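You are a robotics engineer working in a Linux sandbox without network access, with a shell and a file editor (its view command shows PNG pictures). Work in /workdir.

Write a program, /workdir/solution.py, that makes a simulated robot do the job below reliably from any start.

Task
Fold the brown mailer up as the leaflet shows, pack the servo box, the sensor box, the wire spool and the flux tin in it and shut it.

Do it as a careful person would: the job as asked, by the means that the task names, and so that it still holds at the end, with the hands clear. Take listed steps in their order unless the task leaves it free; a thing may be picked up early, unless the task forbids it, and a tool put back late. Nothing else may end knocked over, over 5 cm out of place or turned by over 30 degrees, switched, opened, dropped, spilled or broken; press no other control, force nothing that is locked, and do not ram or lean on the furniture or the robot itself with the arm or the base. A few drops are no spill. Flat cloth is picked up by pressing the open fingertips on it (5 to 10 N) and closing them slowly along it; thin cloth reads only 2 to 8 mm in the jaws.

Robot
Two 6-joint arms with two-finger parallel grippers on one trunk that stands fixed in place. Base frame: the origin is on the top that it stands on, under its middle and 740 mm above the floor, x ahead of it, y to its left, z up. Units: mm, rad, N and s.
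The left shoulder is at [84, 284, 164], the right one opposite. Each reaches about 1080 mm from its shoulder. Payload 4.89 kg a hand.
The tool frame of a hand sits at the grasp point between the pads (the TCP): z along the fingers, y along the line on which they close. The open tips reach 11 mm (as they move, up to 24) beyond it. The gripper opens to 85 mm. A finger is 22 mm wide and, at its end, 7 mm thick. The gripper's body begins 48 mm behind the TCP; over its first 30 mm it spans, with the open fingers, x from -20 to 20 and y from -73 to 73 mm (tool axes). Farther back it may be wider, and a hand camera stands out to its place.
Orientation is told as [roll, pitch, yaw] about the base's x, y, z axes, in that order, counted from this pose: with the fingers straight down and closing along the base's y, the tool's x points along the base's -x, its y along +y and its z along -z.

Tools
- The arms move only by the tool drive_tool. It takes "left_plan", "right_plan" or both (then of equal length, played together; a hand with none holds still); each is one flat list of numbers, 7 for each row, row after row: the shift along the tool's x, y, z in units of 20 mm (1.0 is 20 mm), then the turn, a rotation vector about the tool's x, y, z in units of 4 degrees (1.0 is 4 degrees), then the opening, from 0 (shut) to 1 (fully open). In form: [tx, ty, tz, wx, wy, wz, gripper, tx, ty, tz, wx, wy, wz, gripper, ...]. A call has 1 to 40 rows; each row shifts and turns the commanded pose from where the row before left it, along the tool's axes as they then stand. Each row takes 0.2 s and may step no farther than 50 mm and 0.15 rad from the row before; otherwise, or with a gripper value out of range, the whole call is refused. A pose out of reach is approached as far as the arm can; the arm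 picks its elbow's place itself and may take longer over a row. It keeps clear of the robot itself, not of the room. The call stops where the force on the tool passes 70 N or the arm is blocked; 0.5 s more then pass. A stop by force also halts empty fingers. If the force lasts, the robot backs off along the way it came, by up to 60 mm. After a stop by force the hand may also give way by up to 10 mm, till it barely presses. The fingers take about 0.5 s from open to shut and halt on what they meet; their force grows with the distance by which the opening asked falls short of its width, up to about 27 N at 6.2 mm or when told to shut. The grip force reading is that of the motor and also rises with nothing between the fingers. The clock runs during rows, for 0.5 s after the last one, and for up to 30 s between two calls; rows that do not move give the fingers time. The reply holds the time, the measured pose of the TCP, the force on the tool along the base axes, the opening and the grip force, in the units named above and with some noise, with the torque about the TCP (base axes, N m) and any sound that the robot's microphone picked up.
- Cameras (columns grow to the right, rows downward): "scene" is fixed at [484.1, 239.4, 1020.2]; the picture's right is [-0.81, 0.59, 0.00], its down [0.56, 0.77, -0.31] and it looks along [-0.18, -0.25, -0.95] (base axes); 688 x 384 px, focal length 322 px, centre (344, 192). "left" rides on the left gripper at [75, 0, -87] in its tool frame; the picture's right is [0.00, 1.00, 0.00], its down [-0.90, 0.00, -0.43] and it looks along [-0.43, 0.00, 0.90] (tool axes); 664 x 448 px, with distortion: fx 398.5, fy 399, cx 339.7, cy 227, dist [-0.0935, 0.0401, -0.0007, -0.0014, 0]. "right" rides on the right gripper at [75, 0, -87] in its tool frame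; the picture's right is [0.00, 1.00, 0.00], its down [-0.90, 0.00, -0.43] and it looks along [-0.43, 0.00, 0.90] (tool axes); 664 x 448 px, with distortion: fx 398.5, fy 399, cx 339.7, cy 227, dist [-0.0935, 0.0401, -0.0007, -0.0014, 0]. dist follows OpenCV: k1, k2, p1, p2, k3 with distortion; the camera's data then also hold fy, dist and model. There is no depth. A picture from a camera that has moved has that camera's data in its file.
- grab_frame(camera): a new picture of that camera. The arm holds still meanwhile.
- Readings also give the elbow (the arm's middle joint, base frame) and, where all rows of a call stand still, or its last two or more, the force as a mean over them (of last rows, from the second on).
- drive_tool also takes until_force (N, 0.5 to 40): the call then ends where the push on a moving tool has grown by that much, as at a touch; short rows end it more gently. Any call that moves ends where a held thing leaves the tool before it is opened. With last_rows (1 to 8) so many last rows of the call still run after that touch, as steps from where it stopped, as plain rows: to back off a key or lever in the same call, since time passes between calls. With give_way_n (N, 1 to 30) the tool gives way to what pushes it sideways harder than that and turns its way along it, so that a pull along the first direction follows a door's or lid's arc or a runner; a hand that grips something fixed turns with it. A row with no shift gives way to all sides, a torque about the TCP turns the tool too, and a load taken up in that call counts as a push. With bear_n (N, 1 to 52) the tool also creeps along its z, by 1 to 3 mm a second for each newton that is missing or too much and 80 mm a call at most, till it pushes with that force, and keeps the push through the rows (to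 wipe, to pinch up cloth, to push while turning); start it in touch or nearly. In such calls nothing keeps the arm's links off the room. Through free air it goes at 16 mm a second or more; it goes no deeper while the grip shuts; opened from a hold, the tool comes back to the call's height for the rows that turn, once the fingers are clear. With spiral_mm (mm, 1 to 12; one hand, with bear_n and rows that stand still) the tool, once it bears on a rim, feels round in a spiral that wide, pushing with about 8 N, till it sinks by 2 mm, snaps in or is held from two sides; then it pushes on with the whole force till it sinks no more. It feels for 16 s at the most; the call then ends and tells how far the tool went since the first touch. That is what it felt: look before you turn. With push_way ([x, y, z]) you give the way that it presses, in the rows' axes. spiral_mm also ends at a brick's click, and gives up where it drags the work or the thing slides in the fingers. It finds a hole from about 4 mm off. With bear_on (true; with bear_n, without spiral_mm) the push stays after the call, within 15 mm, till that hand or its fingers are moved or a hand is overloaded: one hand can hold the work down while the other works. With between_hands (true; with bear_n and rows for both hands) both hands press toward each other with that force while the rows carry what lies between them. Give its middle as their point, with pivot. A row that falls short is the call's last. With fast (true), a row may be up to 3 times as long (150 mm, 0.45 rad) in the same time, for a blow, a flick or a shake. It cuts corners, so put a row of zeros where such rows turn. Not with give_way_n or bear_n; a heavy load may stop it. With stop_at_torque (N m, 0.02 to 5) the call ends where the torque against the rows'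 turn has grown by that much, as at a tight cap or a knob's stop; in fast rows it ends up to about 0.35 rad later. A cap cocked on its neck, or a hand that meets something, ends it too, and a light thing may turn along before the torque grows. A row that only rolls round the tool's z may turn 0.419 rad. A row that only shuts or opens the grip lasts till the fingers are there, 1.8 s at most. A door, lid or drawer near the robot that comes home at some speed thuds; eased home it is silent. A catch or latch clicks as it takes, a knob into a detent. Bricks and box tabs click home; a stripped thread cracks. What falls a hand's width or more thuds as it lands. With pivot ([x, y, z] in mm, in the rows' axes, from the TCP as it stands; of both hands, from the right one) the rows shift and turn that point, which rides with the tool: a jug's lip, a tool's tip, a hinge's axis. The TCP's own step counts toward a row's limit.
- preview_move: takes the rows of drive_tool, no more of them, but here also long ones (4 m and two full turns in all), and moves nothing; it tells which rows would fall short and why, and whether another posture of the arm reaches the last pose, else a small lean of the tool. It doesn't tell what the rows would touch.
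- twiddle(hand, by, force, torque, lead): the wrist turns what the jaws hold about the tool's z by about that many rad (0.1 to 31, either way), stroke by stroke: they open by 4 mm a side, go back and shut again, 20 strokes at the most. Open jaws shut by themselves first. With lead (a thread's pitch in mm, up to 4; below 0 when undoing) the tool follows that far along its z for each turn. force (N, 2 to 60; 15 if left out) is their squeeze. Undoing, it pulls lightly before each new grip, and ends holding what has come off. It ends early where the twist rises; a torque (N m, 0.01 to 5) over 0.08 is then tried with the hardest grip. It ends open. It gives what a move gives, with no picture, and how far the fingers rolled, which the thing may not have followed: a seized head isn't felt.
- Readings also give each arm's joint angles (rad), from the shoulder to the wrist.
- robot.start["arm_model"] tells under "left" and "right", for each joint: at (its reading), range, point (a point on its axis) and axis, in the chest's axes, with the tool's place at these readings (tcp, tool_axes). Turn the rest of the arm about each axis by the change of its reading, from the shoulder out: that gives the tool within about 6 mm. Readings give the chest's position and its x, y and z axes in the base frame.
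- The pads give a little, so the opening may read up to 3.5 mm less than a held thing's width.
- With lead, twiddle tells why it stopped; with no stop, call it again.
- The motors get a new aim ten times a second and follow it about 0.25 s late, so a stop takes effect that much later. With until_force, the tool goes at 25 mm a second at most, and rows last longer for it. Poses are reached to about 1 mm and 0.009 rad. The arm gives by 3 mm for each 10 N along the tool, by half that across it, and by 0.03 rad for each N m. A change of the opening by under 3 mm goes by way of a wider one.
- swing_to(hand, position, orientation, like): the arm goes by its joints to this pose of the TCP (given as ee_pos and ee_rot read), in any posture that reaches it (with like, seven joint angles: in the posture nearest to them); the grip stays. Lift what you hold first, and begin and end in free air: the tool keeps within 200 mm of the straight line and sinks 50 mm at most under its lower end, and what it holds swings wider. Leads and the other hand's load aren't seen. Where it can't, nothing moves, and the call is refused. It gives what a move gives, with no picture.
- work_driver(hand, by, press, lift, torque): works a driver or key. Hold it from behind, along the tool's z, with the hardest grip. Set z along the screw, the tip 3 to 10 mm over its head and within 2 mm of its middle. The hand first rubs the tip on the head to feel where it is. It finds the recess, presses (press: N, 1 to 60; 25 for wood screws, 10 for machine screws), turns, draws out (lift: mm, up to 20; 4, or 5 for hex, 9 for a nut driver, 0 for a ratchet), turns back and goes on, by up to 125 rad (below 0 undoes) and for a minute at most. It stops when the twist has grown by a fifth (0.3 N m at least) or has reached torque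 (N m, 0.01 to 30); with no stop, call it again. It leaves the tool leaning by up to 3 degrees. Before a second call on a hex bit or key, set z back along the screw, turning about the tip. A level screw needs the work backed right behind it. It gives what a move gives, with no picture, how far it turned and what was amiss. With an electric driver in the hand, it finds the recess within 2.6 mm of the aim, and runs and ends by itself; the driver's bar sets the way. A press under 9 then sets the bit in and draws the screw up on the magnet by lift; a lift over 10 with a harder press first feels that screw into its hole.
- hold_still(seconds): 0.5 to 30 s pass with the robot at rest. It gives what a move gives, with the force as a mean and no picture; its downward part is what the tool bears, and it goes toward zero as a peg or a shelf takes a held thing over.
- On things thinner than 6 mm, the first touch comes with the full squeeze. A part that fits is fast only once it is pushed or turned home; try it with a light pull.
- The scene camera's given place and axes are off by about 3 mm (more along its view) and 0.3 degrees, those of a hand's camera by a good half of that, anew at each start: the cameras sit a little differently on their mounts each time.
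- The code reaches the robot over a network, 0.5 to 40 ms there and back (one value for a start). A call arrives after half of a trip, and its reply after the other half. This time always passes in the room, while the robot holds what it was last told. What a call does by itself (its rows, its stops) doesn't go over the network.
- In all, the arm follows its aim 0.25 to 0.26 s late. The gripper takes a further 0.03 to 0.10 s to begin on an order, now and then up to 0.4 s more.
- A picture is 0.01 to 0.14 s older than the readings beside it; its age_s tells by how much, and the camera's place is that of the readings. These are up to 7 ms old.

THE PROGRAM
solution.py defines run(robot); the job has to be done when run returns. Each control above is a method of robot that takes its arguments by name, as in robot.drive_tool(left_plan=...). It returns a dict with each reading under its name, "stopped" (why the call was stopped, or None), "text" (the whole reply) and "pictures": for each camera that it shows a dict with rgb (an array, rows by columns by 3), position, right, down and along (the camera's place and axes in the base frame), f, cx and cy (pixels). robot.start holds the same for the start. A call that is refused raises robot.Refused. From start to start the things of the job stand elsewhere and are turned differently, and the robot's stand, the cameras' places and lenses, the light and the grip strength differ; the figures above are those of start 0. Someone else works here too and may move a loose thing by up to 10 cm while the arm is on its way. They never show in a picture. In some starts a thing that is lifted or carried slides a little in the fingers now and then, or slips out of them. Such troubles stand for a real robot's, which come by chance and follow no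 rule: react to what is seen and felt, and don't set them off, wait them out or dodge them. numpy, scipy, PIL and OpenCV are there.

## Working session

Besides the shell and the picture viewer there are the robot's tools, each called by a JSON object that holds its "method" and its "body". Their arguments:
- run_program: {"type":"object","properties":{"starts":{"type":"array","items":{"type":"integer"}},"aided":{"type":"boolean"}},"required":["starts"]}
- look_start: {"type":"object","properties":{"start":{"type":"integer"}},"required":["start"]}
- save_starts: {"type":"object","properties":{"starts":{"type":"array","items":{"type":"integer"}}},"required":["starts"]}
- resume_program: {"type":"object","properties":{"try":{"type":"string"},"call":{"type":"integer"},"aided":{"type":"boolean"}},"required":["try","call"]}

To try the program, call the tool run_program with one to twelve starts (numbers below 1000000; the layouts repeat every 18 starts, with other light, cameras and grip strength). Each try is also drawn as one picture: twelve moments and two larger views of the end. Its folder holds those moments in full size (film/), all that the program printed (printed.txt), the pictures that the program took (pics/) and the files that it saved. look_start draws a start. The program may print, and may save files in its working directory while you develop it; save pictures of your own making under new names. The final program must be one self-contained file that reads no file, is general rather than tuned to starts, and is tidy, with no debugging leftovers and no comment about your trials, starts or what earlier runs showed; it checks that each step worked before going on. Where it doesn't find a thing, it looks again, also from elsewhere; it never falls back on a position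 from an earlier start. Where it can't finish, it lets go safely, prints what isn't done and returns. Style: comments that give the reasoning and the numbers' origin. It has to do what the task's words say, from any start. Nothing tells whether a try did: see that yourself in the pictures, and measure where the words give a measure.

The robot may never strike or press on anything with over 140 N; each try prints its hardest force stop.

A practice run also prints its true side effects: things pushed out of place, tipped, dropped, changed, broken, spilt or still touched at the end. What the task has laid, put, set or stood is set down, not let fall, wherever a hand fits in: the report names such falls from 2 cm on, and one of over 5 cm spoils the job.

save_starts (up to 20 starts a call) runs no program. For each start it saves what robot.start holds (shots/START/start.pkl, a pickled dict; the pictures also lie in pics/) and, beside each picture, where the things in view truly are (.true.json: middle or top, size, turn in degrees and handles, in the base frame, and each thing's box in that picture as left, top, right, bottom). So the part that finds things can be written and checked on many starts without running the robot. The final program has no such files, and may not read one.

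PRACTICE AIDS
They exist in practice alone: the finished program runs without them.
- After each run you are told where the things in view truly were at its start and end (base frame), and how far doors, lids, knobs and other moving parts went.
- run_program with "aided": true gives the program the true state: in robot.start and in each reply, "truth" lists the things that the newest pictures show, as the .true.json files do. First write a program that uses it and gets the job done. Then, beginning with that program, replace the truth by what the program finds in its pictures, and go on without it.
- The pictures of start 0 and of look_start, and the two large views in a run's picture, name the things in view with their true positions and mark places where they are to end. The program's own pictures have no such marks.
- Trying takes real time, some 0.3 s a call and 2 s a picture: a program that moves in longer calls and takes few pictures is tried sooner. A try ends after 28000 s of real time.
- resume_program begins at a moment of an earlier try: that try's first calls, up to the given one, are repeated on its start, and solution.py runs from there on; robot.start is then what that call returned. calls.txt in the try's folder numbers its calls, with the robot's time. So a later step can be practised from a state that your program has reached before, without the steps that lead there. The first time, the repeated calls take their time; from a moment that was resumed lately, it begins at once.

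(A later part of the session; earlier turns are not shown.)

```bash
cd /workdir; cat src/80_job.py
```

```text
# ---------------------------------------------------------------------------- the job
STARTED = 11.0  # a flap that stands this steep lets the fingertips in under its rim
MOST_TRIES = 5


class Step:
    """A piece of folding: its task, the Worker's method that carries it out, and what Lookout.look is to expect after it."""

    def __init__(self, name, make_task, action, outcomes, limits):
        self.name, self.make_task, self.action, self.outcomes, self.limits = name, make_task, action, outcomes, limits

    def task(self):
        return self.make_task()


def side_name(s):
    return "right" if s > 0 else "left"


class Job(Worker):
    """Each stage of the leaflet lists the steps that the pictures show to be still open; they are done till none is left."""

    def __init__(self, robot):
        super().__init__(robot)
        self.tries, self.rng = collections.Counter(), np.random.default_rng(2)
        self.clicked, self.lid_down = {s: False for s in SIDES}, False

    def short(self, name, angle, good, enough):
        """Whether a step is due. After two tries, less will do."""
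        return angle < (good if self.tries[name] < 2 else enough)

    def pushes(self, dwell, tilt=0):
        return functools.partial(self.push, dwell=dwell, tilt=tilt)

    def wall_steps(self, F):
        """Flat card cannot be gripped, so each wall is first started by its outermost rim."""
        def ears(wall, value):
            return {(wall + " ear", s): value for s in SIDES}

        if F["front"] < STARTED:
            yield Step("start the front wall", lambda: Task(picks(F, ["front"], [(x, -WALL_Y - WALL_HEIGHT) for x in (-55, -32, 32, 55)],
                                                                  50, 15), ON_FLOOR), self.pick, [{"front": 22}], {"front": (0, 60)})
        elif self.short("fold the front wall", F["front"], 83, 76):
            yield Step("fold the front wall", lambda: Task(front_pushes(F), ON_FLOOR), self.pushes(10),
                       [{"front": 87, **ears("front", -10)}, {}], {"front": (0, 105), **ears("front", (-35, 10))})
        if F["back"] < 28 and F["back"] + F["lid"] + F["tuck"] < STARTED:
            yield Step("start the tuck flap", lambda: Task(picks(F, ["tuck"], [(x, TUCK_END) for x in (-30, 0, 30)], 55, 15), ON_LID),
                       self.pick, [{"tuck": 23}], {"tuck": (0, 60)})
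        elif F["back"] < 28:
            yield Step("raise the back wall", lambda: Task(back_raises(F), ON_FLOOR + ON_SIDE_FLAPS), self.pushes(2),
                       [{"back": 47}, {}], {"back": (0, 75), "lid": (-10, 25), "tuck": (0, 50)})
        elif self.short("fold the back wall", F["back"], 70, 62):
            yield Step("fold the back wall", lambda: Task(back_overbends(F), lid_stops(F), ("lid", "tuck")), self.pushes(10),
                       [{"back": 80, "lid": -29, **ears("back", -7)}, {}],
                       {"back": (30, 100), "lid": (-50, 20), "tuck": (0, 50), **ears("back", (-35, 10))})

    def ear_steps(self, F):
        for s, wall in itertools.product(SIDES, ("back", "front")):
            ear, name = (wall + " ear", s), f"fold the {side_name(s)} {wall} ear"
            if self.short(name, F[ear], 79, 70):
                yield Step(name, lambda ear=ear: Task(ear_pushes(F, ear), ON_FRONT), self.pushes(10), [{ear: 87}, {}],
                           {ear: (-25, 115), wall: (F[wall] - 14, F[wall] + 6)})

    def side_steps(self, F):
        """One side is finished before the other is begun, for its double wall is what keeps the box square."""
        for s in sorted(SIDES, key=lambda s: -F["outer", s]):
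            outer, top, inner = double_wall(s)[:3]
            name, caught = f"roll the {side_name(s)} side in", latched(F, -s)
            if latched(F, s) and (self.clicked[s] or self.tries[name] >= 3):
                continue
            if F[outer] < 25 and F[top] < 25:
                yield Step(f"raise the {side_name(s)} side", lambda s=s: Task(side_raises(F, s), ON_DOUBLE_WALL[-s] if caught else ON_FRONT, tilt=s),
                           self.pushes(3, s), [{outer: 47}, {}], {outer: (0, 90)})
            else:
                moves = (side_rolls if F[top] + F[inner] < 50 else side_rerolls)({**F, "back": 90}, s)
                holds = (ON_DOUBLE_WALL[-s],) if caught else (ear_clamps(F, -s), [("back ear", -s)])
                yield Step(name, lambda moves=moves, holds=holds: Task(moves, *holds), functools.partial(self.latch, s=s),
                           [{**{panel: 90 for panel in double_wall(s)}, "back": 89}, {outer: 51, top: 53, inner: 64}, {}],
                           {outer: (20, 62), top: (0, 100), inner: (0, 110), "back": (65, 95)})
            if F[outer] > 25:
                return

    def latch(self, hand, move, s):
        self.clicked[s] = self.roll(hand, move)
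        self.let_go()

    def wing_steps(self, F):
        for s in SIDES:
            wing, name = ("wing", s), f"fold the {side_name(s)} wing"
            if F["lid"] < 30 and self.short(name, F[wing], 87, 82):
                yield Step(name, lambda s=s: Task(wing_pushes(F, s), tuck_clamps(F), ["tuck"]), self.pushes(10),
                           [{wing: 93}, {}], {wing: (-10, 130)})

    def lid_steps(self, F):
        holds = wall_top_holds(1) + wall_top_holds(-1), double_wall(1) + double_wall(-1)
        sights = [{"lid": 90, "tuck": 90}, {"lid": 55, "tuck": 70}, {}], {"lid": (-40, 70), "tuck": (20, 130)}
        if F["lid"] < 30 and self.short("bend the tuck flap", F["tuck"], 45, 35):
            yield Step("bend the tuck flap", lambda: Task(tuck_bends(F), *holds), functools.partial(self.bend, dwell=8),
                       [{"tuck": 58}, {}], {"tuck": (10, 110), "lid": (F["lid"] - 14, F["lid"] + 25)})
        elif not shut(F):
            self.lid_down = False
            yield Step("tuck the lid in", lambda: Task(lid_sweeps(F), *holds), self.tuck_in, *sights)
        elif not self.lid_down:
            yield Step("see that the lid stays down", lambda: Task(lid_presses(F)), self.check_lid, *sights)

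    def check_lid(self, hand, move):
        self.lid_down = self.try_lid(hand, move)

    def next_step(self, steps, slides, mishaps):
        """The first step that the hands can do in comfort; failing that, the mailer is slid, and None is returned.
        The more often that was done already, the less comfort is asked for."""
        merits = []
        if mishaps == 3 and not slides and self.make_room(steps[0].task, elsewhere=True):
            return None
        for step in steps:
            step.task.shake(self.rng, 2 * max(mishaps, self.tries[step.name] - 1))
            merits.append((step.task.staff(self.room, self.mailer, self.holding) or [-np.inf])[0] - step.task.ideal)
            if merits[-1] > -(7 if self.mailer.folds["front"] > 70 else 12) - 4 * slides:
                return step
        if slides < 8 and any(self.make_room(step.task) for step in steps):
            return None
        if not np.nanmax(merits + [-np.inf]) > -np.inf:
            raise Trouble(f"the hands find no way to {steps[0].name}")
        return steps[np.nanargmax(merits)]

    def fold(self, stage):
        slides = mishaps = 0
        while steps := list(stage(self.mailer.folds)):
            if self.tries[steps[0].name] >= MOST_TRIES:
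                raise Trouble(f"{MOST_TRIES} tries to {steps[0].name} failed")
            begun = None
            try:
                step = self.next_step([step for step in steps if self.tries[step.name] < MOST_TRIES], slides, mishaps)
                slides = 0 if step else slides + 1
                if step:
                    hand, move = self.prepare(step.task)
                    print(step.name)
                    begun, self.doubted = step, False
                    self.tries[step.name] += 1
                    step.action(hand, move)
                    self.look(step.outcomes, step.limits)
                    mishaps = 0
            except Trouble as trouble:
                mishaps += 1
                if mishaps > MOST_TRIES:
                    raise
                print(f"({trouble})")
                self.retreat()
                self.look(*((begun.outcomes[::-1], begun.limits) if begun else ()), place=8.0)

    def in_place(self, thing, tolerance):
        if thing.place is None:
            return False
        off = self.mailer.from_base(np.r_[thing.place[:2], 0])[:2] - thing.spot
        askew = 0 if thing.round else wrap(thing.place[2] - self.mailer.yaw, 180)
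        return length(off) + abs(askew) / 3 < tolerance

    def fetch(self, thing, mishaps):
        """Bring one thing into the box, or to its spot if it is in there already."""
        task = Task(stowings(self.mailer.folds, thing.spot, 90 if thing.round else 0, thing.width), fetch_from=thing.slab().origin)

        def ways():
            """(merit, hand, move) for each hand that can both take the thing and stow it."""
            pairs = [(task.staff(self.room, self.mailer, None, [hand]), self.best_grasp(thing, thing.grips(), [hand])) for hand in HANDS]
            return [(staffing[0] + grasp.merit, *staffing[1:3]) for staffing, grasp in pairs if staffing and grasp]

        def draw_near(elsewhere):
            hands = [hand for hand in HANDS if self.best_grasp(thing, thing.grips(), [hand])] or HANDS
            if elsewhere or (task.staff(self.room, self.mailer, None, hands) or [-np.inf])[0] < task.ideal - 7:
                self.make_room(task, hands, elsewhere)
            self.let_go()

        self.let_go()
        if thing.foot != CARD:
            draw_near(mishaps % 3 == 2)
            if (self.best_grasp(thing, thing.grips()) or [-np.inf])[0] < -4:
                self.bring_out(thing)
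                draw_near(False)
        if not ways():
            raise Trouble(f"no hand can take the {thing.name} into the box")
        _, hand, move = max(ways(), key=lambda way: way[0] + self.rng.uniform(0, 5 * mishaps))
        self.clear_away(OTHER[hand], self.swept(hand, move))
        self.pick_up(thing, thing.grips(), hand)
        self.stow(hand, move, thing)
        self.doubted = False

    def put_back(self, thing):
        """A thing that is still in a hand goes back to where it was taken from."""
        with contextlib.suppress(Surprise):
            if self.arms.carrying:
                self.check_load(thing)
                self.set_down(thing)

    def pack(self, thing):
        print(f"pack the {thing.name}")
        for attempt in range(2 * MOST_TRIES):
            try:
                if thing.place is None:
                    self.search(thing)
                self.fetch(thing, attempt)
            except Trouble as trouble:
                print(f"({trouble})")
                self.retreat()
                self.put_back(thing)
                self.look(place=6.0)
                self.search(thing)
            thing.packed = self.in_place(thing, 7 + 2 * attempt)
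            if thing.packed:
                return
        raise Trouble(f"the {thing.name} does not get to its place")

    def stand_clear(self):
        self.let_go()
        for hand in HANDS:
            with contextlib.suppress(Trouble):
                self.park(hand, (self.mailer.origin[None] + BOX_HEIGHT / 2 * EZ, np.array([110.0])))

    def work(self):
        self.survey()
        for stage in (self.wall_steps, self.ear_steps, self.side_steps):
            self.fold(stage)
        for thing in self.things:
            self.pack(thing)
        self.fold(self.wing_steps)
        self.fold(self.lid_steps)
        self.stand_clear()


def run(robot):
    job = Job(robot)
    try:
        job.work()
        print("The mailer is folded, packed and shut.")
    except (Trouble, robot.Refused) as trouble:
        print(f"Not finished: {trouble}.")
        print("Not packed:", ", ".join(thing.name for thing in job.things if not thing.packed) or "nothing")
        print("The mailer is not known to be shut.")
        with contextlib.suppress(Trouble, robot.Refused):
            if job.mailer:
                job.unload()
                job.retreat()
```

```bash
cd /workdir; grep -v "trees\|^ \[" /tmp/dry_3.txt | tail -45; echo; grep -v "trees\|^ \[" /tmp/dry_2.txt | grep -B3 -A3 "^("; echo; grep -v "trees\|^ \[" /tmp/dry_7.txt | grep -B3 -A3 "^("; cat dev/dry2.py
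```

```text
   t=56 cpu=6 -0.3/-1.1 left fold the front wall
(the right arm has no free way)
(the right arm has no free way)
(the right arm has no free way)
   slide left clamp [302. -85. 120.] [274. -29. 195.] 6
   t=140 cpu=22 7.6/-1.4 right start the tuck flap
   t=162 cpu=23 -2.3/-0.0 right raise the back wall
   t=200 cpu=24 -0.6/-0.4 right fold the back wall
   t=243 cpu=25 -2.1/-1.5 right fold the left back ear
   t=283 cpu=27 -1.9/-1.8 right fold the left front ear
   slide left clamp [ 274.  -29. -165.] [ 246. -169.    0.] 14
   t=321 cpu=30 -3.2/-1.5 left fold the right back ear
   t=375 cpu=30 -2.8/-1.8 left fold the right front ear
   t=415 cpu=31 0.4/-0.5 left raise the right side
   t=438 cpu=32 -6.7/-4.4 right roll the right side in
   slide left clamp [ 246. -169.    0.] [302. -57. 105.] 8
   t=523 cpu=36 0.0/0.0 right raise the left side
   t=563 cpu=37 -3.5/-3.4 right roll the left side in
pack the servo box
   brought out [269. 204.  36.] [336.4  99.   -0.2] Grasp(merit=np.float64(0.16943337864234498), hand='left', grip=(90, -15, 52), opening=72)
   t=655 cpu=38
pack the sensor box
   brought out [284. 349.  26.] [351.4 244.  -10.2] Grasp(merit=np.float64(-0.8110633515824348), hand='left', grip=(-90, 15, 50), opening=70)
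   t=701 cpu=39
pack the wire spool
   t=729 cpu=39
pack the flux tin
   slide left clamp [302. -57. 105.] [274. -29. 300.] 12
(the right arm has no free way)
(the right arm has no free way)
   slide left clamp [274. -29. -60.] [274. -57.   0.] 5
(the fingers missed the card)
(the right arm has no free way)
(the right arm has no free way)
   slide left clamp [274. -29. -60.] [274. -57. 255.] 4
(the fingers missed the card)
(the right arm has no free way)
(the right arm has no free way)
   slide left clamp [274. -29. -60.] [ 246. -113.  -60.] 4
(the fingers missed the card)
(the right arm has no free way)
Not finished: the flux tin does not get to its place.
Not packed: flux tin
The mailer is not known to be shut.
END t=834 cpu=124 pics=93

   brought out [182. 310. -95.] [197.8 286.8 -82.1] Grasp(merit=np.float64(-0.527792059004139), hand='right', grip=(90, 15, 52), opening=72)
   t=605 cpu=27
pack the sensor box
(the left arm cannot make way)
(the left arm cannot make way)
   slide left clamp [295.  20. -39.] [267. -36. 246.] 6
(the fingers missed the card)
   brought out [ 282.  203. -105.] [ 113.4  104.  -126.9] Grasp(merit=np.float64(-2.2604365793621586), hand='right', grip=(90, -45, 50), opening=70)
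   t=695 cpu=38
pack the wire spool

   brought out [172. 294.  99.] [154.7 252.8  60. ] Grasp(merit=np.float64(0.09647142024067534), hand='right', grip=(160, 15, 38), opening=58)
   t=738 cpu=37
pack the flux tin
(the left arm cannot make way)
(the left arm cannot make way)
   slide left clamp [ 240.   20. -148.] [212. -36.  62.] 11
(the fingers missed the card)
   t=801 cpu=42
   t=801 cpu=43 0.0/0.0 left fold the left wing
   slide left clamp [ 240.   20. -148.] [ 212. -204.  -13.] 10
# kinematic dry run of the whole job: perception is stubbed with the expected outcome
import sys,time,os,pickle,json; sys.path[:0]=['/workdir','/workdir/dev']
import numpy as np, types
S=types.ModuleType('solution'); sys.modules['solution']=S
exec(compile(''.join(open('/workdir/src/'+f).read() for f in sorted(os.listdir('/workdir/src'))),'/tmp/dry_src.py','exec'),S.__dict__)
x0=open('/workdir/dev/x0.py').read(); exec(x0[x0.index('def wall('):x0.index('class Spy')],S.__dict__)
import fake
np.set_printoptions(precision=1,suppress=True,linewidth=200)
start=int(sys.argv[1]); robot=fake.Fake(S,start); T={t['name']:t for t in robot.start['truth']}; robot.l['text']=''; robot.start['text']=''
def hs(seconds): robot.l=dict(robot.l,time=robot.l['time']+seconds); return robot.l
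robot.hold_still=hs
L,W,J=S.Lookout,S.Worker,S.Job; t0=time.process_time(); pics=[0]
class V:
    def without(s,p): return s
def view(b,camera,picture=None):
    v=V(); v.camera=camera; pics[0]+=1
    if camera!='scene':
        p,R=b.arms.aim[camera]; v.eye=p+R@S.CAMERA_PLACE; v.axes=S.CAMERA_AXES@R.T; B=[b.arms.balls(h) for h in S.HANDS]; v.B=np.vstack([B[0][0],B[1][0],S.MAST_BALLS[:,:3]]),np.r_[B[0][1],B[1][1],S.MAST_BALLS[:,3]]
    return v
L.view=view
def refined(views,state,expected,spread,reaches=0):
    I=np.diag(spread**-2.); r=S.Rims(state)
    for v in views:
        rays=S.unit(r.points-v.eye); I=I+r.promise(v.camera,v.eye,v.axes,(abs(rays@v.axes[:2].T)<(rays@v.axes[2])[:,None]*S.CAMERA_FIELD).all(1)&~S.hidden(v.eye,rays,*v.B))
    return S.Fit(state,I,S.sigmas(I),1.)
S.refined=refined
def judge(b,views,guesses,limits,spread):
    f=refined(views,guesses[0],0,spread)
    if VERB: print('     view',len(views),views[-1].camera,f.sigma[:3],[round(f.sigma[S.SLOT[n]],1) for n in limits])
    return f
L.judge=judge; L.of_mailer=lambda b,v:v; S.fitted=lambda views,G,l,sp:refined(views,G[0],0,sp); S.borne_out=lambda *a:True; VERB=len(sys.argv)>2
def find_room(b,views,margin):
    k=start%18; r=S.true_room(k); b.leaflet=r.things[0]; bd=S.LAY[k][2]; b.board=S.Slab([*bd[:2],4],S.turn(S.EZ,bd[2]),S.centred(S.BOARD),4)
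    tb=S.Slab(r.table.at(425,600),r.table.axes,S.centred(S.TABLE),0.); b.room=S.Room(tb,S.walls_by(tb,np.array(S.LAY[k][1]),np.array(bd)),[r.things[0].grown(margin),r.things[1].grown(margin/4)]); b.mailer=S.Mailer(*S.LAY[k][0]); return True
L.find_room=find_room
def note(b,view,things=None,enough=0):
    for i,t in enumerate(b.things):
        if t.place is None:
            t.place=np.r_[T[t.name]['centre'][:2],T[t.name]['yaw']] if t.name in T else np.r_[b.board.at(*[(50,60),(-50,60),(50,-60),(-50,-60)][i])[:2],0]
    return things or b.things
L.note_things=note; S.Thing.slide_in=lambda *a:0
W.press=lambda *a,**k:None
S.Arms.force=lambda s,h:np.zeros(3)
want=[3.]; wd=S.Arms.width
S.Arms.width=lambda s,h:wd(s,h) or want[0]
bo=W.bring_out
def bring_out(b,t): was=t.place; bo(b,t); want[0]=3.; print("   brought out",was,t.place,b.grasp)
W.bring_out=bring_out
pk=J.pack
def pack(b,t):
    pk(b,t); want[0]=3.; print('   t=%.0f cpu=%.0f'%(b.arms.reply['time'],time.process_time()-t0))
J.pack=pack
pu=W.pick_up
def pick_up(b,t,g,h): want[0]=g[0][2]; pu(b,t,g,h)
W.pick_up=pick_up
def pick(b,h,m): b.arms.drive(h,m.poses(b.mailer)[1:],step=10)
W.pick=pick
la=J.latch
def latch(b,h,m,s): la(b,h,m,s); b.clicked[s]=True
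J.latch=latch
sl=W.slide
def slide(b,h,g,c): print('   slide',h,'clamp' if g.clamps else 'drag',c[0],c[-1],len(c)); sl(b,h,g,c)
W.slide=slide
pr=W.prepare
def tl(b,h,m): b.arms.drive(h,m.poses(b.mailer)[1:2]); return True
W.try_lid=tl
bt=S.Route.by_trees
def by_trees(r):
    t=time.process_time(); p=bt(r); print('      trees',r.hand,r.ends*57.3 if not p else '',r.end_slack,p and len(p),'%.1fs'%(time.process_time()-t)); return p
S.Route.by_trees=by_trees
def prepare(b,task):
    st=task.staff(b.room,b.mailer,b.holding); print('   t=%.0f cpu=%.0f'%(b.arms.reply['time'],time.process_time()-t0),st and '%.1f/%.1f %s'%(st[0],task.ideal,st[1]),end=' '); return pr(b,task)
W.prepare=prepare
S.run(robot); print('END t=%.0f cpu=%.0f pics=%d'%(robot.l['time'],time.process_time()-t0,pics[0]))
```

```bash
cd /workdir; cat src/74_work.py
```

```text
# ---------------------------------------------------------------------------- working
HOLD_FORCE, DRAG_FORCE = 37.0, 7.0
ENTRY_FORCE, JAM_FORCE = 8, 32  # a hand that comes in should meet nothing, and no crease takes more than 20 N
DRAG_SHARE, DRAG_STROKE = 0.75, 100.0  # the card follows the fingertips by only this share of their way
DRAG_GRIPS = [hold for hold in ON_FLOOR + ON_LID if hold.cost < 1.5 and abs(hold.p[3, 0] + 18 * hold.R[3, 0, 2]) < 5]
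LEANS = (0, 15, -15, 30, -30, 45, -45)
Grasp = collections.namedtuple("Grasp", "merit hand grip opening")


class Worker(Lookout):
    """Carries moves out."""

    def __init__(self, robot):
        super().__init__(robot)
        self.grasp = None  # the last one with which a thing was taken
        self.barred = []  # places to which the mailer could not be slid from the present one

    def press(self, hand, way, newtons, farthest):
        """Go on that way, by so many mm at most, till the hand presses with this force."""
        arms = self.arms
        z = arms.aim[hand][1][:, 2]
        give = 0.15 * (way + z * (z @ way))  # the arm gives 0.3 mm per N along the tool, half that across
        gone = 0.0
        while gone < farthest:
            missing = newtons + arms.force(hand) @ way
            if missing < 0.15 * newtons:
                return
            step = give * missing if missing < newtons - 3 else way * min(2.5, newtons * give @ way)
            arms.shift(hand, step, step=2, rest=2)
            gone += length(step)
        raise Trouble(f"the {hand} hand met nothing to press on")

    def take_hold(self, hand, hold, *keep_off, newtons=HOLD_FORCE):
        """The other arm first gets clear of the hold and of some more sets of balls."""
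        if self.holding == (hand, hold):
            try:
                return self.park(OTHER[hand], *keep_off) if keep_off else None
            except Trouble:
                pass
        self.let_go()
        arms = self.arms
        self.clear_away(OTHER[hand], self.swept(hand, hold), *keep_off)
        self.travel(hand, *hold.poses(self.mailer, entering=True)[0], hold.opening)
        self.glance(hand)
        poses = hold.poses(self.mailer, entering=True)
        arms.drive(hand, poses[1:3], step=25, rest=1)
        arms.drive(hand, poses[3:], step=5, rest=2)
        self.holding = hand, hold
        if not hold.clamps:
            return self.press(hand, -EZ, newtons, 22)
        arms.drive(hand, [], 0, rest=4)
        if not 1.0 < arms.width(hand) < 14:
            raise Trouble("the fingers missed the card")
        if hold.entry[0] is not hold.p:
            arms.drive(hand, hold.poses(self.mailer)[3:], step=2)
            self.press(hand, -EZ, 7, 6)
            self.mailer = self.mailer.folded({"back": 90.0})

    def let_go(self):
        if self.holding:
            hand, hold = self.holding
            way_out = self.swept(hand, hold)
            if ball_gap(*way_out, *self.arms.balls(OTHER[hand])).min() < HANDS_GAP + 6:
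                with contextlib.suppress(Trouble):
                    self.park(OTHER[hand], way_out)
            poses, self.holding = hold.poses(self.mailer), None
            poses = [(p + (self.arms.aim[hand][0] - poses[3][0]) * [1, 1, 0], R) for p, R in poses]
            if hold.clamps:
                self.arms.drive(hand, [], hold.opening, rest=3)
            self.arms.drive(hand, poses[2:3], step=4)
            self.arms.drive(hand, poses[1::-1], step=30)

    def retreat(self):
        """After a step that went wrong, each hand leaves the card along its fingers, the holding one last."""
        arms, card = self.arms, list(self.mailer.slabs().values())
        for hand in HANDS:
            p, R = arms.aim[hand]
            if not (self.holding and self.holding[0] == hand) and min(slab_gap(card, *arms.balls(hand)), p[2] - 50) < 20:
                with contextlib.suppress(Trouble):
                    if not arms.opening[hand] and arms.width(hand) > 1 and arms.carrying != hand:
                        arms.drive(hand, [], arms.width(hand) + 14, rest=3)
                    arms.drive(hand, [(p + 3 * EZ - 15 * R[:, 2], R)], step=4)
                    arms.drive(hand, [(p + 10 * EZ - 80 * R[:, 2], R)], step=15)
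        with contextlib.suppress(Trouble):
            self.let_go()

    def in_mailer(self, hand):
        """A hand's aim in the mailer's frame."""
        p, R = self.arms.aim[hand]
        return self.mailer.from_base(p), self.mailer.axes.T @ R

    def slide(self, hand, grip, chain):
        """Slide the mailer over the table through a chain of places, or drag it a stroke along that."""
        if not grip.clamps:
            chain = chain[np.r_[0, np.cumsum(length(np.diff(chain[:, :2], axis=0)))] < DRAG_STROKE]
            chain = chain[0] + (chain - chain[0]) / DRAG_SHARE
            p, axes = placed(chain, grip.p[[1, 3]])
            chain = chain[:max(np.cumprod(self.room.pose_slack(hand, p, axes[:, None] @ grip.R[[1, 3]], grip.opening)[0].min(1) > -4).sum(), 2)]
        p, axes = placed(chain, grip.p)
        R, rims = axes @ grip.R[3], placed(chain, rim_points(self.mailer.folds))[0]
        passed = self.room.pose_slack(hand, np.vstack([p[:, 3], p[-1]]), np.vstack([R, R[[-1] * 4]]), grip.opening)[2:]
        self.take_hold(hand, grip, passed, (rims, np.full(rims.shape[1], 10.0)), newtons=DRAG_FORCE)
        p, R = self.in_mailer(hand)
        p, R = placed(chain, p[None])[0][:, 0], axes @ R
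        if grip.clamps:
            self.arms.drive(hand, zip(p + EZ, R), step=18)
            self.arms.drive(hand, [(p[-1], R[-1])], rest=1)
            self.mailer = self.mailer.moved(*chain[-1])
        else:
            self.arms.drive(hand, zip(p, R), step=2.5, rest=2)
            self.mailer = self.mailer.moved(*chain[0] + DRAG_SHARE * (chain[-1] - chain[0]))
            self.let_go()
            self.look(place=12.0)

    def grips_to_slide(self):
        """The holds by which the mailer can be slid: first the plainest ones, then all."""
        folds = self.mailer.folds
        if folds["front"] > 70:
            grips = ON_FRONT + [hold for s in SIDES if latched(folds, s) for hold in ON_DOUBLE_WALL[s]]
        else:
            grips = [grip for grip in DRAG_GRIPS if grip.p[3, 1] < LID_Y or folds["back"] < 5]
        grips = [grip for grip, slack in zip(grips, usable(grips, [folds])) if slack > 0]
        plain = [grip for grip in grips if self.holding and grip is self.holding[1]
                 or grip.cost < 0.7 and (abs(grip.p[3, 0]) < 40 or abs(grip.p[3, 1]) < 10)]
        return [some for some in (plain, grips) if some]

    def make_room(self, task, hands=HANDS, elsewhere=False):
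        """Slide the mailer to where the hands are less cramped at a task, and from where they can get it
        away again. Returns whether there was such a place."""
        def merit_at(place):
            if any(length((place - other) * SWEEP) < 80 for other in self.barred + [self.mailer.place] * elsewhere):
                return -np.inf
            return (task.staff(self.room, self.mailer.moved(*place), None, hands) or [-np.inf])[0] + roominess(self.room, place)

        def merit_with_exit(place):
            merit = merit_at(place)
            if np.isfinite(merit) and grips[0].clamps:
                p, R = self.mailer.moved(*place).to_base(np.array([g.p for g in grips]), np.array([g.R for g in grips]))
                merit += comfort(max(self.room.pose_slack(hand, p, R, 36.0, True)[0].min(1).max() for hand in HANDS) - 8)
            return merit

        for grips in self.grips_to_slide():
            found = Places(self.room, self.mailer, grips, self.holding).best(merit_with_exit, task.ideal - 3)
            if found and found[0] > merit_at(self.mailer.place) + 1:
                self.barred.append(found[3][-1])
                self.slide(*found[1:])
                self.barred.clear()
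                return True
        return False

    def prepare(self, task):
        """Bring the hands into place for a task. Returns the working hand and its move."""
        staffing = task.staff(self.room, self.mailer, self.holding)
        if staffing is None:
            raise Trouble("the hands cannot get at the mailer")
        _, hand, move, hold = staffing
        if hold:
            self.take_hold(OTHER[hand], hold)
        else:
            self.let_go()
            self.clear_away(OTHER[hand], self.swept(hand, move))
        self.travel(hand, *move.poses(self.mailer)[0], move.openings[0])
        self.glance(hand)
        return hand, move

    def pick(self, hand, move):
        """Start a flat flap by the friction of the fingertips on its rim."""
        arms, mailer = self.arms, self.mailer
        poses = move.poses(mailer)
        (above, R), out = poses[1], mailer.axes @ move.out
        for newtons in move.newtons + np.array([0, 1, 2]):
            arms.drive(hand, poses[1:2], step=25, rest=2)
            # The tips have to bear lightly on the table to meet a rim that is only 3 mm high.
            arms.shift(hand, -EZ * (7.0 + arms.pose(hand)[0][2] - above[2]), step=3, rest=2)
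            arms.shift(hand, 0.3 * max(arms.force(hand)[2] - 1.5, 0) * EZ - 6 * out, step=3, rest=2)
            self.press(hand, -out, newtons, 16)
            start = arms.aim[hand][0] * [1, 1, 0] + EZ * (above[2] - 6)
            start, radius = start - out, move.radius - 0.3 * newtons
            angles = np.radians(np.r_[0:6:1.5, 6:move.angle:3, move.angle])
            arms.drive(hand, [(start + radius * ((np.cos(a) - 1) * out + np.sin(a) * EZ), R) for a in angles], rest=15)
            lifted = length(arms.force(hand)) > 1.8
            arms.drive(hand, poses[3:], step=12)
            if lifted:
                return
        raise Trouble("the flap keeps slipping off the fingertips")

    def push(self, hand, move, dwell=0.0, tilt=0):
        """Push a flap over, hold it there while the crease takes its set, and ease it back. A side flap
        that lies flat is first laid on the fingertips by tilting the mailer."""
        poses = move.poses(self.mailer)
        self.arms.guarded(hand, poses[1:2], ENTRY_FORCE, step=25)
        if tilt:
            holder = self.holding[0]
            level = self.arms.aim[holder]
            self.arms.drive(holder, [self.mailer.to_base(*tilted(*self.in_mailer(holder), tilt))], step=3)
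            self.arms.drive(hand, poses[2:3], step=8)
            self.arms.drive(holder, [level], step=3)
        self.arms.guarded(hand, poses[2:move.peak + 1], JAM_FORCE, step=8, rest=1)
        self.arms.wait(dwell)
        self.arms.drive(hand, poses[move.peak + 1:-1], step=12)
        self.arms.drive(hand, poses[-1:], step=30)

    def roll(self, hand, move):
        """Roll a side flap in, squeeze it against the outer wall till its tabs drop into their slots, and press it home.
        Returns whether they were heard to click."""
        arms, poses = self.arms, move.poses(self.mailer)
        clicks = arms.clicks
        arms.guarded(hand, poses[1:2], ENTRY_FORCE, step=25)
        arms.drive(hand, poses[2:move.peak + 1], step=7)
        arms.wait(3)
        for k in range(move.peak + 1, len(poses) - 5):
            arms.drive(hand, [poses[k]], move.openings[k], step=5, rest=2)
        (first, R), (last, _), rubbed, above, top, away = poses[-6:]
        # The hand follows the closing fingers, so that the outer one stays on its wall.
        for asked in (27, 20, 13, 6, 0, 0):
            width = max(asked, arms.width(hand) - 7, 10)
            arms.drive(hand, [(last + (first - last) * (width - 11) / (ASTRIDE - 11), R)], asked, rest=2)
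        arms.drive(hand, [rubbed], step=2, rest=2)
        if arms.clicks == clicks:
            arms.shift(hand, -4 * EZ, step=2, rest=2)
        # Easing off slowly gives the tabs time to drop.
        for asked in (7, 10.2, ASTRIDE):
            arms.drive(hand, [], asked, rest=3)
        arms.drive(hand, [above], step=20)
        arms.drive(hand, [top], 0, step=4, rest=2)
        arms.shift(hand, -14 * EZ, step=2, rest=2, until_force=25)
        arms.wait(2)
        arms.drive(hand, [above], step=5)
        arms.drive(hand, [away], step=25)
        return arms.clicks > clicks

    def bend(self, hand, move, dwell):
        """Grip a flap, turn it, and let it go where it comes to rest."""
        arms, poses = self.arms, move.poses(self.mailer)
        arms.drive(hand, poses[1:3], step=20, rest=1)
        arms.drive(hand, [], 0, rest=4)
        arms.drive(hand, poses[3:move.peak + 1], step=6)
        arms.wait(dwell)
        arms.drive(hand, poses[move.peak + 1:-2], step=6)
        arms.drive(hand, [], move.openings[-1], rest=3)
        arms.drive(hand, poses[-2:], step=20)

    def tuck_in(self, hand, move):
        """Swing the lid over, feel the tuck flap in behind the front wall, and press the lid down."""
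        arms, poses = self.arms, move.poses(self.mailer)
        arms.guarded(hand, poses[1:2], ENTRY_FORCE, step=25)
        arms.drive(hand, poses[2:-6], step=6, rest=1)
        for deeper in (0, 3, 6):
            entry = [(p + deeper * self.mailer.axes @ [0, 0.85, -0.5], R) for p, R in poses[-7:-4]]
            arms.drive(hand, entry[:1], step=3, rest=1)
            if not arms.drive(hand, entry[1:], step=3, rest=1, until_force=10):
                break
        arms.drive(hand, poses[-4:-3], step=4, rest=1)
        self._press_lid(hand, poses[-3:-1], poses[-1])

    def try_lid(self, hand, move):
        """Feel whether the lid is right down, which the pictures show poorly. One that is not is pressed."""
        above, near, probe, home = move.poses(self.mailer)
        self.arms.drive(hand, [near], step=20, rest=1)
        proud = self.arms.drive(hand, [probe], step=2, rest=2, until_force=2.5)
        if proud:
            self._press_lid(hand, [home], above)
        else:
            self.arms.drive(hand, [above], step=25)
        return not proud

    def _press_lid(self, hand, poses, away):
        arms = self.arms
        arms.drive(hand, poses + [(poses[-1][0] - 8 * EZ, poses[-1][1])], step=3, rest=2, until_force=18)
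        self.press(hand, -EZ, 12, 12)
        arms.wait(12)
        arms.shift(hand, 8 * EZ, step=1.5)
        arms.drive(hand, [away], step=20)

    def best_grasp(self, thing, grips, hands=HANDS):
        """The best Grasp among some grips, or None."""
        near = [other.slab() for other in self.things if other.name != thing.name and other.place is not None]
        near += [slab for slab in self.mailer.slabs().values() if slab.corners()[:, 2].max() > CARD]
        room, options = Room(self.room.table, self.room.walls, [self.leaflet]), []
        for hand, width, spare in itertools.product(hands, {grip[2] for grip in grips}, (20, 9)):
            some = [grip for grip in grips if grip[2] == width]
            p, R = (np.array(part)[:, None] for part in zip(*[thing.gripped(*grip) for grip in some]))
            slack, q, balls, radii = room.pose_slack(hand, p - np.array([0, 30, 65, 100])[:, None] * R[..., 2], R.repeat(4, 1), width + spare)
            merits = (comfort(slack.min(1) + 2) + comfort(3 * (slab_gap(near, balls, radii).min(1) + 3)) + spare / 10
                      - length((q[:, -1] - self.arms.joints(hand)) * JOINT_SWEEP) / 600)
            options += [Grasp(merit - abs(grip[1]) / 15, hand, grip, width + spare) for merit, grip in zip(merits, some) if np.isfinite(merit)]
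        return max(options, default=None)

    def pick_up(self, thing, grips, hand):
        """The thing is sought once more from just above it."""
        arms = self.arms
        for _ in range(3):
            grasp, was = self.best_grasp(thing, grips, [hand]), thing.place
            if grasp is None:
                raise Surprise(f"the {thing.name} is out of this hand's reach")
            p, R = thing.gripped(*grasp.grip)
            self.clear_away(OTHER[hand], self.room.pose_slack(hand, p - np.outer([0, 100], R[:, 2]), np.array([R, R]), grasp.opening)[2:])
            self.travel(hand, p - 100 * R[:, 2], R, grasp.opening)
            if not self.note_things(self.view(hand), [thing]):
                raise Surprise(f"the {thing.name} is gone")
            if length((thing.place - was)[:2]) < 8 and abs(thing.place[2] - was[2]) < 10:
                break
        p, R = thing.gripped(*grasp.grip)
        arms.drive(hand, [(p - 35 * R[:, 2], R)], step=25)
        if arms.drive(hand, [(p, R)], step=5, rest=1, until_force=8):
            raise Surprise(f"a finger came down on the {thing.name}")
        arms.drive(hand, [], 0, rest=4)
        self.grasp, arms.carrying = grasp, hand
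        self.check_load(thing)
        arms.drive(hand, [(p + 10 * EZ, R)], step=5)
        arms.drive(hand, [(p + 10 * EZ - 60 * R[:, 2], R)], step=20)

    def set_down(self, thing):
        """Set the thing that a hand carries down at its place on the board or the table."""
        arms, (_, hand, grip, opening) = self.arms, self.grasp
        p, R = thing.gripped(*grip)
        self.travel(hand, p + 10 * EZ - 75 * R[:, 2], R, 0)
        self.check_load(thing)
        arms.drive(hand, [(p + 16 * EZ, R)], step=15)
        arms.drive(hand, [(p - 8 * EZ, R)], step=3, until_force=3)
        arms.carrying = None
        arms.drive(hand, [], opening, rest=3)
        arms.drive(hand, [(p - 100 * R[:, 2], R)], step=15, rest=2)
        self.note_things(self.view(hand), [thing])

    def unload(self):
        """Set a carried thing down on whatever lies under it."""
        arms, hand = self.arms, self.arms.carrying
        if hand:
            arms.shift(hand, -EZ * (arms.aim[hand][0][2] - 15), step=5, until_force=3)
            arms.carrying = None
            arms.drive(hand, [], self.grasp.opening, rest=3)
            arms.shift(hand, 80 * EZ, step=15)

    def bring_out(self, thing):
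        """A thing close to an arm's foot or to a wall can only be taken by a leaning hand. It is
        moved to a free spot nearby, from which it can be taken upright."""
        grasp, rng, best = self.best_grasp(thing, thing.grips(LEANS)), np.random.default_rng(3), (-np.inf, None)
        if grasp is None:
            raise Trouble(f"no hand gets at the {thing.name}")
        about = [other.slab() for other in self.things if other is not thing and other.place is not None]
        about += list(self.mailer.slabs().values())
        for shift in rng.normal(size=(400, 3)) * [1, 1, 0.6] * np.linspace(60, 220, 400)[:, None]:
            moved = copy.copy(thing)
            moved.place = thing.place + shift
            around = moved.place * [1, 1, 0] + ring(42, 0, 8)
            feet = {self.support(point) for point in around}
            if feet in ({0.0}, {BOARD_TOP}) and slab_gap(about, around + 10 * EZ, 0) > 8 and self.room.on_table(around).min() > 20:
                moved.foot = feet.pop()
                grasps = self.best_grasp(moved, [grasp.grip], [grasp.hand]), self.best_grasp(moved, thing.grips())
                if all(grasps):
                    best = max(best, (sum(g.merit for g in grasps) - length(shift) / 100, moved), key=lambda spot: spot[0])
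            if best[0] > -1:
                break
        if best[1] is None:
            raise Trouble(f"there is no free spot for the {thing.name}")
        self.pick_up(thing, [grasp.grip], grasp.hand)
        thing.place, thing.foot = best[1].place, best[1].foot
        self.set_down(thing)

    def check_load(self, thing):
        if abs(self.arms.width(self.grasp.hand) - self.grasp.grip[2]) > 4:
            self.arms.carrying = None
            raise Surprise(f"the {thing.name} is not in the fingers")

    def stow(self, hand, move, thing):
        """Lower a thing till it stands on the floor, and let go of it."""
        arms = self.arms
        while True:
            self.travel(hand, *move.poses(self.mailer)[0], 0)
            self.check_load(thing)
            try:
                view = self.glance(hand)
                break
            except Surprise:
                self.look(place=8.0)
        slid = thing.slide_in(view, *arms.pose(hand))
        poses = [(p - slid * R[:, 0], R) for p, R in move.poses(self.mailer)]
        arms.drive(hand, poses[1:2], step=20)
        if not arms.drive(hand, poses[2:3], step=5, until_force=4):
            arms.shift(hand, -12 * EZ, step=2, until_force=3)
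        if arms.pose(hand)[0][2] > poses[3][0][2] + 12:
            raise Surprise(f"something is in the way of the {thing.name}")
        arms.carrying = None
        arms.drive(hand, [], move.opening, rest=3)
        thing.place, thing.foot = self.spot_for(thing), CARD
        arms.shift(hand, 10 * EZ, step=5)
        arms.drive(hand, poses[:1], step=20, rest=2)
        if not self.note_things(self.view(hand), [thing]):
            with contextlib.suppress(Trouble):  # it was felt to stand on the floor, so it is there unless it shows elsewhere
                self.search(thing)
```

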